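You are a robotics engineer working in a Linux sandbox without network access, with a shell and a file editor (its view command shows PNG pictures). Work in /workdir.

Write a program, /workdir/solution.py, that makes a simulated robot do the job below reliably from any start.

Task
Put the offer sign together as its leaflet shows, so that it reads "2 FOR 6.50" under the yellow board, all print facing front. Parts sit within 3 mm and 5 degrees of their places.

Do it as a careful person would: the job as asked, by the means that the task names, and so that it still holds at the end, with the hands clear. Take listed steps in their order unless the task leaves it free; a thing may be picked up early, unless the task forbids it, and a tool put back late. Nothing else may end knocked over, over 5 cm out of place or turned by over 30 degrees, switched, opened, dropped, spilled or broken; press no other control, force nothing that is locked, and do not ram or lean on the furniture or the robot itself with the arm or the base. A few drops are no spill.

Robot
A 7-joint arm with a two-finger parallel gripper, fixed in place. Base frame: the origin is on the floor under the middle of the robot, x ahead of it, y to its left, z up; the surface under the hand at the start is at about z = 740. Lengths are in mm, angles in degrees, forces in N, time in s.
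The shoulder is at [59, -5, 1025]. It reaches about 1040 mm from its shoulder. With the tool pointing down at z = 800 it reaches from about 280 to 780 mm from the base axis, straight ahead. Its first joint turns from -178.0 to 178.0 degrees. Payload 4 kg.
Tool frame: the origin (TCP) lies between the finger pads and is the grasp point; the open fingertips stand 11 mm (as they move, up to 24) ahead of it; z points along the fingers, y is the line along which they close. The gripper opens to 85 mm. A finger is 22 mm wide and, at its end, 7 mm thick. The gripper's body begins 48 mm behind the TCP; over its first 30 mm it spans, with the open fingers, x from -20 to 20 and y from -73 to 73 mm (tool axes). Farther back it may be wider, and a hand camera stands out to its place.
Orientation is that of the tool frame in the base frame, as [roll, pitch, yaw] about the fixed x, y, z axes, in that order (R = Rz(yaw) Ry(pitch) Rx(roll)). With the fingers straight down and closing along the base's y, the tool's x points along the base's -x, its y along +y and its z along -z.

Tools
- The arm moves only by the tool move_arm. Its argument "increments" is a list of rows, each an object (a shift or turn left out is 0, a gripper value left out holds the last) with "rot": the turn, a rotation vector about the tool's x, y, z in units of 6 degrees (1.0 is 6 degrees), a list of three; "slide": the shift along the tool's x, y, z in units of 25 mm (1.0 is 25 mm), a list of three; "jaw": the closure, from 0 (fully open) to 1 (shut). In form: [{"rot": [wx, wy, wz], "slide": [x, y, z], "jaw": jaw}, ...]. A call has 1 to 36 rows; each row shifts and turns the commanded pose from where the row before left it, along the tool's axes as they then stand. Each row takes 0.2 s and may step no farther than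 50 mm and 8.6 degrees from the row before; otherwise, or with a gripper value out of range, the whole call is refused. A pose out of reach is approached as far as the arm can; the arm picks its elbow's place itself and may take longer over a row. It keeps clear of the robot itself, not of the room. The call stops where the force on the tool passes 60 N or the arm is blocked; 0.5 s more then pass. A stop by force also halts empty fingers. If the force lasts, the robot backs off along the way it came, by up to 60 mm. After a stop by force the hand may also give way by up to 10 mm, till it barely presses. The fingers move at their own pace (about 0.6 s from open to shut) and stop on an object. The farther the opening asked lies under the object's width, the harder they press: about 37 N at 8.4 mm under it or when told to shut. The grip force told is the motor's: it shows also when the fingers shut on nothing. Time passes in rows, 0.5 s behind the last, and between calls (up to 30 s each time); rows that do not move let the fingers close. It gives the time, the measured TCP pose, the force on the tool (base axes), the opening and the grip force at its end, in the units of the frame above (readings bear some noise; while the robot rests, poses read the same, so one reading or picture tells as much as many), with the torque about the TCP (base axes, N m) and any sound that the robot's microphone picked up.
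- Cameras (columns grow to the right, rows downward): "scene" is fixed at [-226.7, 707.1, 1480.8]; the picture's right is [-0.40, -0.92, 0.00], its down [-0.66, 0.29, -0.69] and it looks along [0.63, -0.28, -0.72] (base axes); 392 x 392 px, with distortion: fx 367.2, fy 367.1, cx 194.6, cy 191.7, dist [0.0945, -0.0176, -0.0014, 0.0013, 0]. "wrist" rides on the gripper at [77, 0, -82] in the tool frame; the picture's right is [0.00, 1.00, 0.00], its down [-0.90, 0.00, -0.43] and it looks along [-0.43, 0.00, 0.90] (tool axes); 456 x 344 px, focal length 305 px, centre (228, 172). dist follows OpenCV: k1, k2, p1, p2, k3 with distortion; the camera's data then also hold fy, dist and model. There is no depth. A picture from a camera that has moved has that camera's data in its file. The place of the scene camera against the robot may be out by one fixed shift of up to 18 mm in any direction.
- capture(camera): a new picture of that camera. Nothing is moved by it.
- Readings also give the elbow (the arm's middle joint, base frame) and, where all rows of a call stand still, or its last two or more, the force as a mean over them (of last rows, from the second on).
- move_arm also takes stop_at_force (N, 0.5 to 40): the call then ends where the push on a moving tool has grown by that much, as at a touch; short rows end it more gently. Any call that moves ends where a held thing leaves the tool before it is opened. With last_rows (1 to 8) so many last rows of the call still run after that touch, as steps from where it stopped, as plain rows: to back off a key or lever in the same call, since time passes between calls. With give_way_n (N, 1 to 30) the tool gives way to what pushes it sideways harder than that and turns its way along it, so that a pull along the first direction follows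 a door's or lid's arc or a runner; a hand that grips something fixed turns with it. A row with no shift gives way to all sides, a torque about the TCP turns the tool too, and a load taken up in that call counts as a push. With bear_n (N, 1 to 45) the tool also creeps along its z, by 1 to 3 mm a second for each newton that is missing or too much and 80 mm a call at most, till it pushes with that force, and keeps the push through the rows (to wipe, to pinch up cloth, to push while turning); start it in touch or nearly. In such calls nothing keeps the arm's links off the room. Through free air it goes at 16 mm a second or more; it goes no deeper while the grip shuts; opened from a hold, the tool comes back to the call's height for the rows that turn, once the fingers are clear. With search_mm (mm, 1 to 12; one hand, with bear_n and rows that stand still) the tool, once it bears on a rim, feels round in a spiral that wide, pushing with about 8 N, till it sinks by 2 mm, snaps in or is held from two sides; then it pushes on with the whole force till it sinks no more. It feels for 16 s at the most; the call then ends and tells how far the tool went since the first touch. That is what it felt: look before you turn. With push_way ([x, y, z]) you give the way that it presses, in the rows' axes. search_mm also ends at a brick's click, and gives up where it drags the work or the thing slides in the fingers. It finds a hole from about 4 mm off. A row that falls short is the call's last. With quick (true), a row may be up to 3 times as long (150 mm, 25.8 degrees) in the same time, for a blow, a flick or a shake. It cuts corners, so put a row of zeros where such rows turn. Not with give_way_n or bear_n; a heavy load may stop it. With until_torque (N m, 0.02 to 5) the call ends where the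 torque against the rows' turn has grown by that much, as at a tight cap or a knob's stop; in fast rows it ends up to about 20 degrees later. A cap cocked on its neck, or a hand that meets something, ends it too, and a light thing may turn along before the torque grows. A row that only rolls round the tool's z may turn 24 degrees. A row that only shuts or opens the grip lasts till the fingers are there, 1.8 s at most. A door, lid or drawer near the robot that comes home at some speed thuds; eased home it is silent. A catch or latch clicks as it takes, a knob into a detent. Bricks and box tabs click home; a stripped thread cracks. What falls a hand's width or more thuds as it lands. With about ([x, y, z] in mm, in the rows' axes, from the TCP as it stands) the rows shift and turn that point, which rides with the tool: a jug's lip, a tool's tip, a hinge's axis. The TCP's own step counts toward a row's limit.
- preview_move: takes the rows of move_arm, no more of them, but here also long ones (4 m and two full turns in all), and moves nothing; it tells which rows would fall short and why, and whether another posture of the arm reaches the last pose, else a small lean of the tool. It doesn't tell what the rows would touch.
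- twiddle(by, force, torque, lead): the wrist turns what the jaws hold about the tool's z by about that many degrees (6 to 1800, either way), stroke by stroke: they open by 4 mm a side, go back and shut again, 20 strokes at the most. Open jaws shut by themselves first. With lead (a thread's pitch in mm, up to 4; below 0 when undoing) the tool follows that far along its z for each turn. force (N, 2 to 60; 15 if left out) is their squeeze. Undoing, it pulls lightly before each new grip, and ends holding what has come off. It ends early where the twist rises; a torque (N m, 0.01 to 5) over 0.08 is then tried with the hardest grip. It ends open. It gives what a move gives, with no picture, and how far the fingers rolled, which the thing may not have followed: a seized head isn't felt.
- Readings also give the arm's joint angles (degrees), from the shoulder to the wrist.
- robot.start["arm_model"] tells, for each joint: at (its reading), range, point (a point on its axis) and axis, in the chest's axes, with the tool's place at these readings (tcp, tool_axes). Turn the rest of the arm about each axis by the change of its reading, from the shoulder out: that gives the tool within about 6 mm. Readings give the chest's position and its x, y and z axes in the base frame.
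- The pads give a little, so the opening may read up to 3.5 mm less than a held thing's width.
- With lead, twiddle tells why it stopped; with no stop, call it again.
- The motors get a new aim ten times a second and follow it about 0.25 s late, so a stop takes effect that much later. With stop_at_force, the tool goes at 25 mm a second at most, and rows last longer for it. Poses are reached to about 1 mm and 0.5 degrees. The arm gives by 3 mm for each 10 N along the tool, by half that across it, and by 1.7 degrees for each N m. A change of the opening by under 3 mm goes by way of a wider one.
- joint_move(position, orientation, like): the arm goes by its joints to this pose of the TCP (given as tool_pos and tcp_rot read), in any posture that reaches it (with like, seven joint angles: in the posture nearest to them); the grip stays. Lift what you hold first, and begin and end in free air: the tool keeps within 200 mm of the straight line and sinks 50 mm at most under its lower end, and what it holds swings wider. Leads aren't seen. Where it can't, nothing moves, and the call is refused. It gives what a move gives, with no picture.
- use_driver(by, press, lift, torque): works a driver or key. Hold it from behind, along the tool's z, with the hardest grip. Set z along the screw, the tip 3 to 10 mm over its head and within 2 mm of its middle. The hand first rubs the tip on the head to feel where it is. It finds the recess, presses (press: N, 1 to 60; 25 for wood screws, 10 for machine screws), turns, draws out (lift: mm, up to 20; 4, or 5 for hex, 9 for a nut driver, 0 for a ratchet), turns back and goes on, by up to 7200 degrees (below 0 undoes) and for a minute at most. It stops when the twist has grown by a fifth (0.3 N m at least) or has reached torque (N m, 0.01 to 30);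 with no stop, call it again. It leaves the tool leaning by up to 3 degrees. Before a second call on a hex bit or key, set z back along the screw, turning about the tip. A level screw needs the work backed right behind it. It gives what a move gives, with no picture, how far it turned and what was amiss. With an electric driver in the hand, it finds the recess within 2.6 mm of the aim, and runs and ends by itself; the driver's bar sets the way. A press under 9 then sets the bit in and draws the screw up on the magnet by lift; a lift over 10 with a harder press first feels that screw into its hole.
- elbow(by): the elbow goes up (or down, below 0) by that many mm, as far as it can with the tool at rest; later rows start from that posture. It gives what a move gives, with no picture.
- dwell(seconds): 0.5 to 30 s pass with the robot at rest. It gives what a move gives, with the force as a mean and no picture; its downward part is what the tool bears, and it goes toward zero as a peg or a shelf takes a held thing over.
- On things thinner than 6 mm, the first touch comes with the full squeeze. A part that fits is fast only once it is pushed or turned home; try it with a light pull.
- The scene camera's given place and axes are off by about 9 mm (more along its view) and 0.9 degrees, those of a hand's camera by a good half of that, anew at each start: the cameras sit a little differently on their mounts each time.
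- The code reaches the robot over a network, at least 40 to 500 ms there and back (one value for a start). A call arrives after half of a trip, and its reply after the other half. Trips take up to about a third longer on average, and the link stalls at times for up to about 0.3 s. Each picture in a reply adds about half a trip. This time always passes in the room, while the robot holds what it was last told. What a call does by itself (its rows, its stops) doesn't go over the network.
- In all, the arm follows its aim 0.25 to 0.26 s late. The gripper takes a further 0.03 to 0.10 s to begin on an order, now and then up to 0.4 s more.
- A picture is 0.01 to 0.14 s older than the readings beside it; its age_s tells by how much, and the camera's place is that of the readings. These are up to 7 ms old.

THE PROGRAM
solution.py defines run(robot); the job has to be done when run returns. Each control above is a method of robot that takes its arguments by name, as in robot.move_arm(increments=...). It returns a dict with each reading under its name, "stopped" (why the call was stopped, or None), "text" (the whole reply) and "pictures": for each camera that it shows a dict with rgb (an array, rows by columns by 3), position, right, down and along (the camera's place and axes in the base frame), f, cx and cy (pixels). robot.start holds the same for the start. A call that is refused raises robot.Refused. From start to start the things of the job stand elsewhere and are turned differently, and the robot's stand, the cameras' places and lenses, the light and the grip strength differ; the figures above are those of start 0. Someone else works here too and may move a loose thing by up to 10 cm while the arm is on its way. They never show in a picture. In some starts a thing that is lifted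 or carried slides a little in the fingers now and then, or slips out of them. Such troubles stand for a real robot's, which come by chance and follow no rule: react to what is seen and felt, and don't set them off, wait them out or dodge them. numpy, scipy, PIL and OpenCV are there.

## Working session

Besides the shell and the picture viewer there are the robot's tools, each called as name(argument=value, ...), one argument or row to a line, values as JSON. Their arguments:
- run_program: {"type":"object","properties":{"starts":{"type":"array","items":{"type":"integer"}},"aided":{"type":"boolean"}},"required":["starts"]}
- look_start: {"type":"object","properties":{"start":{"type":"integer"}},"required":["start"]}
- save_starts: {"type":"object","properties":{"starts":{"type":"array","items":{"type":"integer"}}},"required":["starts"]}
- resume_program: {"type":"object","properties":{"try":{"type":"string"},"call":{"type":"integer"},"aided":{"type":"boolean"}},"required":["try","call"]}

Start 0 reads:
clock: 0.0
tool_pos: [439.2, 148.4, 1021.1]
tcp_rot: [180.0, 0.0, -180.0]
ft_force: [-0.3, 0.5, 1.0]
ft_torque: [-0.01, 0.0, -0.01]
gripper_width: 85.3
grasp_force: 0.1
joint angles: [-14.2, 22.0, -49.9, 92.4, 17.4, 73.8, 141.4]
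elbow: [205.2, -46.0, 1416.6]
chest position: [-0.1, 0.0, 1024.9]
chest axes: [[1.0, -0.0002, 0.0], [0.0002, 1.0, 0.0], [0.0, 0.0, 1.0]]
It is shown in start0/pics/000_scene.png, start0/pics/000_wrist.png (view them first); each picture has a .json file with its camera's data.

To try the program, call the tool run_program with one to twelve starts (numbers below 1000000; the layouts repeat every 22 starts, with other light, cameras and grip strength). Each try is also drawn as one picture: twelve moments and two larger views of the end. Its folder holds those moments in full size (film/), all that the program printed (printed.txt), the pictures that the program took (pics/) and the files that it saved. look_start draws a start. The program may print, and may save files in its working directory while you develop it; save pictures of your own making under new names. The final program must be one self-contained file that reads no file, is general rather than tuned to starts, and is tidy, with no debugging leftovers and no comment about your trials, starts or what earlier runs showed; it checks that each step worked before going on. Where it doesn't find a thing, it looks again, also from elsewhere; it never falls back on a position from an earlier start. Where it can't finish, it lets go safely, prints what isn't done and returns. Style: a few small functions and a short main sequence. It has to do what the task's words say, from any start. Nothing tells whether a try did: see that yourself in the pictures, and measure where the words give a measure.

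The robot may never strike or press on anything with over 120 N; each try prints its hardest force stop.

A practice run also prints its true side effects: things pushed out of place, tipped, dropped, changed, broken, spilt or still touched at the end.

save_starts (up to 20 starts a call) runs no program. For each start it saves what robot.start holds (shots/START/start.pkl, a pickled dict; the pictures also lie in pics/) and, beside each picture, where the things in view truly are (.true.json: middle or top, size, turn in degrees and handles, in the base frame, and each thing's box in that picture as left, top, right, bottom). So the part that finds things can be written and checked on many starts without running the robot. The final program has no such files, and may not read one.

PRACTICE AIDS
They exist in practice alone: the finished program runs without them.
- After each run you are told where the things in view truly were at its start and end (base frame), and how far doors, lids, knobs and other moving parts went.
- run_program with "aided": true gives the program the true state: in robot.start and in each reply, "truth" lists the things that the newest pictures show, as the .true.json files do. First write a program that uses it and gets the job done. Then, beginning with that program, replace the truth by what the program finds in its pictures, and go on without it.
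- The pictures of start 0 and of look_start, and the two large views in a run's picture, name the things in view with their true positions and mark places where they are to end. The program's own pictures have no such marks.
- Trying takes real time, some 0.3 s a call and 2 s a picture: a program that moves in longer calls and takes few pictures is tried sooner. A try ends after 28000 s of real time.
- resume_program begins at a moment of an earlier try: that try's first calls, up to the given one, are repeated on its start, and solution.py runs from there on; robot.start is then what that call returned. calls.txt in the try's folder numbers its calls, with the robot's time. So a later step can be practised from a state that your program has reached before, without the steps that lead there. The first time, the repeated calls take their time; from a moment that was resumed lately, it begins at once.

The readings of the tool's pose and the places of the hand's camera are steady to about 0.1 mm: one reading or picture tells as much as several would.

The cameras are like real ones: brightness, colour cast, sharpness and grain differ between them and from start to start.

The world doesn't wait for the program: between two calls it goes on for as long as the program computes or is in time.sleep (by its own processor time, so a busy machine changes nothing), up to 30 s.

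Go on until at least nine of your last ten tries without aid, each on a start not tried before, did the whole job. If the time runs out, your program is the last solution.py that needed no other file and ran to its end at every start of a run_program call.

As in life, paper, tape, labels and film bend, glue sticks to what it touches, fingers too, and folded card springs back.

```bash
cd /workdir; ls -laR . | head -50; cat start0/pics/*.json
```

```text
.:
total 16
drwxr-xr-x  4 agent agent 4096 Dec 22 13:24 .
drwxr-xr-x 22 root  root  4096 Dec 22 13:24 ..
drwxr-xr-x  2 agent agent 4096 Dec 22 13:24 pics
drwxr-xr-x  3 agent agent 4096 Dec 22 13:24 start0

./pics:
total 8
drwxr-xr-x 2 agent agent 4096 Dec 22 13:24 .
drwxr-xr-x 4 agent agent 4096 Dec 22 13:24 ..

./start0:
total 12
drwxr-xr-x 3 agent agent 4096 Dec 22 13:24 .
drwxr-xr-x 4 agent agent 4096 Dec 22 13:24 ..
drwxr-xr-x 2 agent agent 4096 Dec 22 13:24 pics

./start0/pics:
total 444
drwxr-xr-x 2 agent agent   4096 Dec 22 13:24 .
drwxr-xr-x 3 agent agent   4096 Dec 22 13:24 ..
-rw-r--r-- 1 agent agent    277 Jan  1  1970 000_scene.json
-rw-r--r-- 1 agent agent 233982 Jan  1  1970 000_scene.png
-rw-r--r-- 1 agent agent    195 Jan  1  1970 000_wrist.json
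-rw-r--r-- 1 agent agent 199397 Jan  1  1970 000_wrist.png
{"position": [-226.7, 707.1, 1480.8], "right": [-0.4019, -0.9157, 0.0], "down": [-0.6631, 0.2911, -0.6896], "along": [0.6315, -0.2772, -0.7242], "f": 367.2, "cx": 194.6, "cy": 191.7, "fy": 367.1, "dist": [0.0945, -0.0176, -0.0014, 0.0013, 0], "model": "radial", "age_s": 0.031}{"position": [362.4, 148.7, 1103.0], "right": [-0.0007, 1.0, -0.0007], "down": [0.9024, 0.0008, 0.4311], "along": [0.4311, -0.0003, -0.9024], "f": 305.1, "cx": 228.0, "cy": 172.0, "age_s": 0.053}
```

View /workdir/start0/pics/000_scene.png

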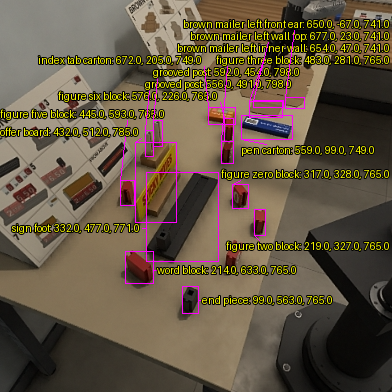

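View /workdir/start0/pics/000_wrist.png

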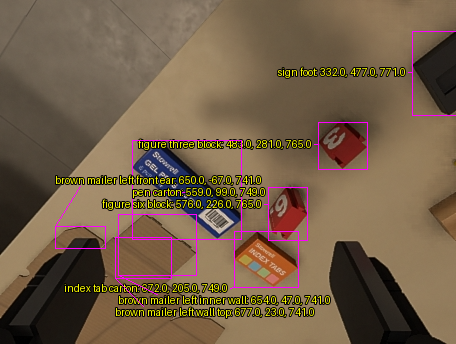

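save_starts(
  starts=[0,1,2,3,4,5,6,7,8,9,10,11,12,13,14,15,16,17,18,19],
)

```text
shots/0: start.pkl, pics/000_scene.true.json, pics/000_wrist.true.json
shots/1: start.pkl, pics/000_scene.true.json, pics/000_wrist.true.json
shots/2: start.pkl, pics/000_scene.true.json, pics/000_wrist.true.json
shots/3: start.pkl, pics/000_scene.true.json, pics/000_wrist.true.json
shots/4: start.pkl, pics/000_scene.true.json, pics/000_wrist.true.json
shots/5: start.pkl, pics/000_scene.true.json, pics/000_wrist.true.json
shots/6: start.pkl, pics/000_scene.true.json, pics/000_wrist.true.json
shots/7: start.pkl, pics/000_scene.true.json, pics/000_wrist.true.json
shots/8: start.pkl, pics/000_scene.true.json, pics/000_wrist.true.json
shots/9: start.pkl, pics/000_scene.true.json, pics/000_wrist.true.json
shots/10: start.pkl, pics/000_scene.true.json, pics/000_wrist.true.json
shots/11: start.pkl, pics/000_scene.true.json, pics/000_wrist.true.json
shots/12: start.pkl, pics/000_scene.true.json, pics/000_wrist.true.json
shots/13: start.pkl, pics/000_scene.true.json, pics/000_wrist.true.json
shots/14: start.pkl, pics/000_scene.true.json, pics/000_wrist.true.json
shots/15: start.pkl, pics/000_scene.true.json, pics/000_wrist.true.json
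shots/16: start.pkl, pics/000_scene.true.json, pics/000_wrist.true.json
shots/17: start.pkl, pics/000_scene.true.json, pics/000_wrist.true.json
shots/18: start.pkl, pics/000_scene.true.json, pics/000_wrist.true.json
shots/19: start.pkl, pics/000_scene.true.json, pics/000_wrist.true.json
```

look_start(
  start=1,
)

```text
clock: 0.0
tool_pos: [59.2, 455.7, 1058.2]
tcp_rot: [179.9, 0.1, 180.0]
ft_force: [-0.1, -0.9, 0.6]
ft_torque: [0.01, 0.03, 0.01]
gripper_width: 85.2
grasp_force: 0.1
joint angles: [91.0, 20.1, 1.5, 79.3, -0.4, 80.4, 90.4]
elbow: [64.2, 145.8, 1422.3]
chest position: [-0.2, 0.1, 1024.9]
chest axes: [[1.0, -0.0002, 0.0], [0.0002, 1.0, 0.0], [0.0, 0.0, 1.0]]
pictures: runs/002_start1/pics/000_scene.png, runs/002_start1/pics/000_wrist.png
```

```bash
cd /workdir; ls -R shots/0; python3 -c "
import json,pickle
for x in json.load(open('shots/0/pics/000_scene.true.json')): print(x)
d=pickle.load(open('shots/0/start.pkl','rb'))
for k,v in d.items():
    if k!='pictures': print(k,v)
"; nproc; free -g; python3 -c "import cv2,scipy,numpy;print(cv2.__version__,scipy.__version__,numpy.__version__)"; pip list 2>/dev/null
```

```text
shots/0:
pics
start.pkl

shots/0/pics:
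000_scene.json
000_scene.png
000_scene.true.json
000_wrist.json
000_wrist.png
000_wrist.true.json
time_s
things
stopped None
text clock: 0.0
tool_pos: [439.2, 148.4, 1021.1]
tcp_rot: [180.0, 0.0, -180.0]
ft_force: [-0.3, 0.5, 1.0]
ft_torque: [-0.01, 0.0, -0.01]
gripper_width: 85.3
grasp_force: 0.1
joint angles: [-14.2, 22.0, -49.9, 92.4, 17.4, 73.8, 141.4]
elbow: [205.2, -46.0, 1416.6]
chest position: [-0.1, 0.0, 1024.9]
chest axes: [[1.0, -0.0002, 0.0], [0.0002, 1.0, 0.0], [0.0, 0.0, 1.0]]
clock 0.0
tool_pos [439.2, 148.4, 1021.1]
tcp_rot [180.0, 0.0, -180.0]
ft_force [-0.3, 0.5, 1.0]
ft_torque [-0.01, 0.0, -0.01]
gripper_width 85.3
grasp_force 0.1
joint angles [-14.2, 22.0, -49.9, 92.4, 17.4, 73.8, 141.4]
elbow [205.2, -46.0, 1416.6]
chest position [-0.1, 0.0, 1024.9]
chest axes [[1.0, -0.0002, 0.0], [0.0002, 1.0, 0.0], [0.0, 0.0, 1.0]]
arm_model {'at': [-14.19, 22.02, -49.91, 92.36, 17.4, 73.77, 141.42], 'range': [[-175.0, 175.0], [-126.0, 126.0], [-175.0, 175.0], [2.0, 145.0], [-175.0, 175.0], [-117.0, 117.0], [-175.0, 175.0]], 'point': [[60.0, 0.0, -128.4], [58.7, -5.2, 0.0], [133.6, -30.7, 195.0], [206.6, -45.0, 391.9], [359.8, 84.8, 335.5], [439.2, 148.4, 305.9], [439.1, 148.5, 138.5]], 'axis': [[0.0, 0.0, 1.0], [0.2452, 0.9695, 0.0], [-0.3634, 0.0919, -0.9271], [-0.5296, 0.7983, 0.2868], [-0.7509, -0.5985, 0.2793], [-0.6234, 0.7819, -0.0004], [-0.0003, 0.0003, 1.0]], 'slides': [False, False, False, False, False, False, False], 'tcp': [439.2, 148.4, -3.6], 'tool_axes': [[-1.0, 0.0002, -0.0003], [0.0002, 1.0, -0.0003], [0.0003, -0.0003, -1.0]]}
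2
               total        used        free      shared  buff/cache   available
Mem:               3           0           3           0           0           3
Swap:              0           0           0
4.12.0 1.16.1 2.3.5
```

save_starts(
  starts=[20,21],
)

```text
shots/20: start.pkl, pics/000_scene.true.json, pics/000_wrist.true.json
shots/21: start.pkl, pics/000_scene.true.json, pics/000_wrist.true.json
```

```bash
cd /workdir; python3 -c "
import json,pickle
for x in json.load(open('shots/0/pics/000_scene.true.json'))['things']: print(x)
print()
for x in json.load(open('shots/1/pics/000_scene.true.json'))['things']: print(x)
"
python3 -c "
from PIL import Image
for k in range(0,22,6):
    im=Image.new('RGB',(3*588,2*588))
    for i in range(6):
        if k+i<22:
            im.paste(Image.open(f'shots/{k+i}/pics/000_scene.png').resize((588,588),Image.LANCZOS),((i%3)*588,(i//3)*588))
    im.save(f'pics/sheet{k}.png')
Image.open('shots/0/pics/000_scene.png').resize((1176,1176),Image.LANCZOS).save('pics/s0.png')
"
```

```text
{'name': 'sign foot', 'centre': [332.0, 477.0, 771.0], 'size': [278.0, 72.0, 62.0], 'yaw': -47.0, 'tilt': 0, 'foot_top_z': [740.0, 802.0], 'box': [146, 172, 218, 261]}
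{'name': 'figure two block', 'centre': [219.0, 327.0, 765.0], 'size': [39.0, 22.0, 50.0], 'yaw': -30.0, 'tilt': 0, 'foot_top_z': [740.0, 790.0], 'box': [254, 209, 265, 235]}
{'name': 'word block', 'centre': [214.0, 633.0, 765.0], 'size': [63.0, 22.0, 50.0], 'yaw': 27.0, 'tilt': 0, 'foot_top_z': [740.0, 790.0], 'box': [125, 251, 153, 283]}
{'name': 'figure six block', 'centre': [576.0, 226.0, 765.0], 'size': [49.0, 22.0, 50.0], 'yaw': -29.0, 'tilt': 0, 'foot_top_z': [740.0, 790.0], 'box': [224, 118, 233, 141]}
{'name': 'figure five block', 'centre': [445.0, 593.0, 765.0], 'size': [39.0, 22.0, 50.0], 'yaw': 152.0, 'tilt': 0, 'foot_top_z': [740.0, 790.0], 'box': [120, 180, 134, 205]}
{'name': 'figure zero block', 'centre': [317.0, 328.0, 765.0], 'size': [39.0, 22.0, 50.0], 'yaw': -178.0, 'tilt': 0, 'foot_top_z': [740.0, 790.0], 'box': [232, 184, 248, 208]}
{'name': 'end piece', 'centre': [99.0, 563.0, 765.0], 'size': [33.0, 22.0, 50.0], 'yaw': -49.0, 'tilt': 0, 'foot_top_z': [740.0, 790.0], 'box': [182, 286, 198, 313]}
{'name': 'grooved post', 'centre': [556.0, 491.0, 798.0], 'size': [14.0, 14.0, 105.0], 'yaw': -136.0, 'tilt': 0, 'foot_top_z': [746.0, 851.0], 'box': [145, 130, 153, 156]}
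{'name': 'grooved post', 'centre': [592.0, 454.0, 798.0], 'size': [14.0, 14.0, 105.0], 'yaw': -136.0, 'tilt': 0, 'foot_top_z': [746.0, 851.0], 'box': [153, 120, 162, 146]}
{'name': 'offer board', 'centre': [432.0, 512.0, 785.0], 'size': [235.0, 3.0, 78.0], 'yaw': -44.0, 'tilt': 1, 'foot_top_z': [746.0, 824.0], 'box': [135, 142, 176, 222]}
{'name': 'figure three block', 'centre': [483.0, 281.0, 765.0], 'size': [39.0, 22.0, 50.0], 'yaw': -40.0, 'tilt': 0, 'foot_top_z': [740.0, 790.0], 'box': [221, 141, 233, 163]}
{'name': 'pen carton', 'centre': [559.0, 99.0, 749.0], 'size': [150.0, 45.0, 18.0], 'yaw': 44.0, 'tilt': 0, 'foot_top_z': [740.0, 758.0], 'box': [241, 115, 292, 139]}
{'name': 'index tab carton', 'centre': [672.0, 205.0, 749.0], 'size': [80.0, 50.0, 18.0], 'yaw': 49.0, 'tilt': 0, 'foot_top_z': [740.0, 758.0], 'box': [208, 107, 235, 124]}
{'name': 'brown mailer left inner wall', 'centre': [654.0, 47.0, 741.0], 'handles': [[638.0, 63.0, 741.0]], 'moves': 'turns', 'axis': [0.71, 0.71, 0.0], 'pivot': [675.0, 26.0, 741.0], 'now': 0.0, 'shut_open': [90.0, 0.0], 'box': [249, 101, 282, 117]}
{'name': 'brown mailer left wall top', 'centre': [677.0, 23.0, 741.0], 'moves': 'turns', 'axis': [0.71, 0.71, 0.0], 'pivot': [680.0, 21.0, 741.0], 'now': 0.0, 'shut_open': [90.0, 0.0], 'box': [253, 100, 283, 107]}
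{'name': 'brown mailer left front ear', 'centre': [650.0, -67.0, 741.0], 'handles': [[639.0, -51.0, 741.0]], 'moves': 'turns', 'axis': [0.71, 0.71, 0.0], 'pivot': [665.0, -85.0, 741.0], 'now': -0.0, 'shut_open': [90.0, 0.0], 'box': [285, 97, 304, 108]}

{'name': 'sign foot', 'centre': [279.0, 497.0, 771.0], 'size': [278.0, 72.0, 62.0], 'yaw': -30.0, 'tilt': 0, 'foot_top_z': [740.0, 802.0], 'box': [195, 175, 251, 250]}
{'name': 'figure two block', 'centre': [456.0, 389.0, 765.0], 'size': [39.0, 22.0, 50.0], 'yaw': 61.0, 'tilt': 0, 'foot_top_z': [740.0, 790.0], 'box': [240, 249, 260, 273]}
{'name': 'word block', 'centre': [248.0, 285.0, 765.0], 'size': [63.0, 22.0, 50.0], 'yaw': 150.0, 'tilt': 0, 'foot_top_z': [740.0, 790.0], 'box': [153, 227, 167, 258]}
{'name': 'figure six block', 'centre': [604.0, 385.0, 765.0], 'size': [49.0, 22.0, 50.0], 'yaw': 32.0, 'tilt': 0, 'foot_top_z': [740.0, 790.0], 'box': [292, 286, 322, 312]}
{'name': 'figure five block', 'centre': [219.0, 404.0, 765.0], 'size': [39.0, 22.0, 50.0], 'yaw': -42.0, 'tilt': 0, 'foot_top_z': [740.0, 790.0], 'box': [179, 205, 188, 226]}
{'name': 'figure zero block', 'centre': [45.0, 484.0, 765.0], 'size': [39.0, 22.0, 50.0], 'yaw': 92.0, 'tilt': 0, 'foot_top_z': [740.0, 790.0], 'box': [157, 171, 170, 190]}
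{'name': 'end piece', 'centre': [37.0, 679.0, 765.0], 'size': [33.0, 22.0, 50.0], 'yaw': -172.0, 'tilt': 0, 'foot_top_z': [740.0, 790.0], 'box': [195, 150, 204, 166]}
{'name': 'grooved post', 'centre': [497.0, 466.0, 798.0], 'size': [14.0, 14.0, 105.0], 'yaw': -137.0, 'tilt': 0, 'foot_top_z': [746.0, 851.0], 'box': [277, 225, 290, 253]}
{'name': 'grooved post', 'centre': [532.0, 428.0, 798.0], 'size': [14.0, 14.0, 105.0], 'yaw': -137.0, 'tilt': 0, 'foot_top_z': [746.0, 851.0], 'box': [282, 241, 296, 270]}
{'name': 'offer board', 'centre': [374.0, 630.0, 785.0], 'size': [235.0, 3.0, 78.0], 'yaw': -41.0, 'tilt': 1, 'foot_top_z': [746.0, 824.0], 'box': [259, 165, 291, 227]}
{'name': 'figure eight block', 'centre': [122.0, 465.0, 765.0], 'size': [49.0, 22.0, 50.0], 'yaw': -50.0, 'tilt': 0, 'foot_top_z': [740.0, 790.0], 'box': [170, 182, 179, 204]}
```

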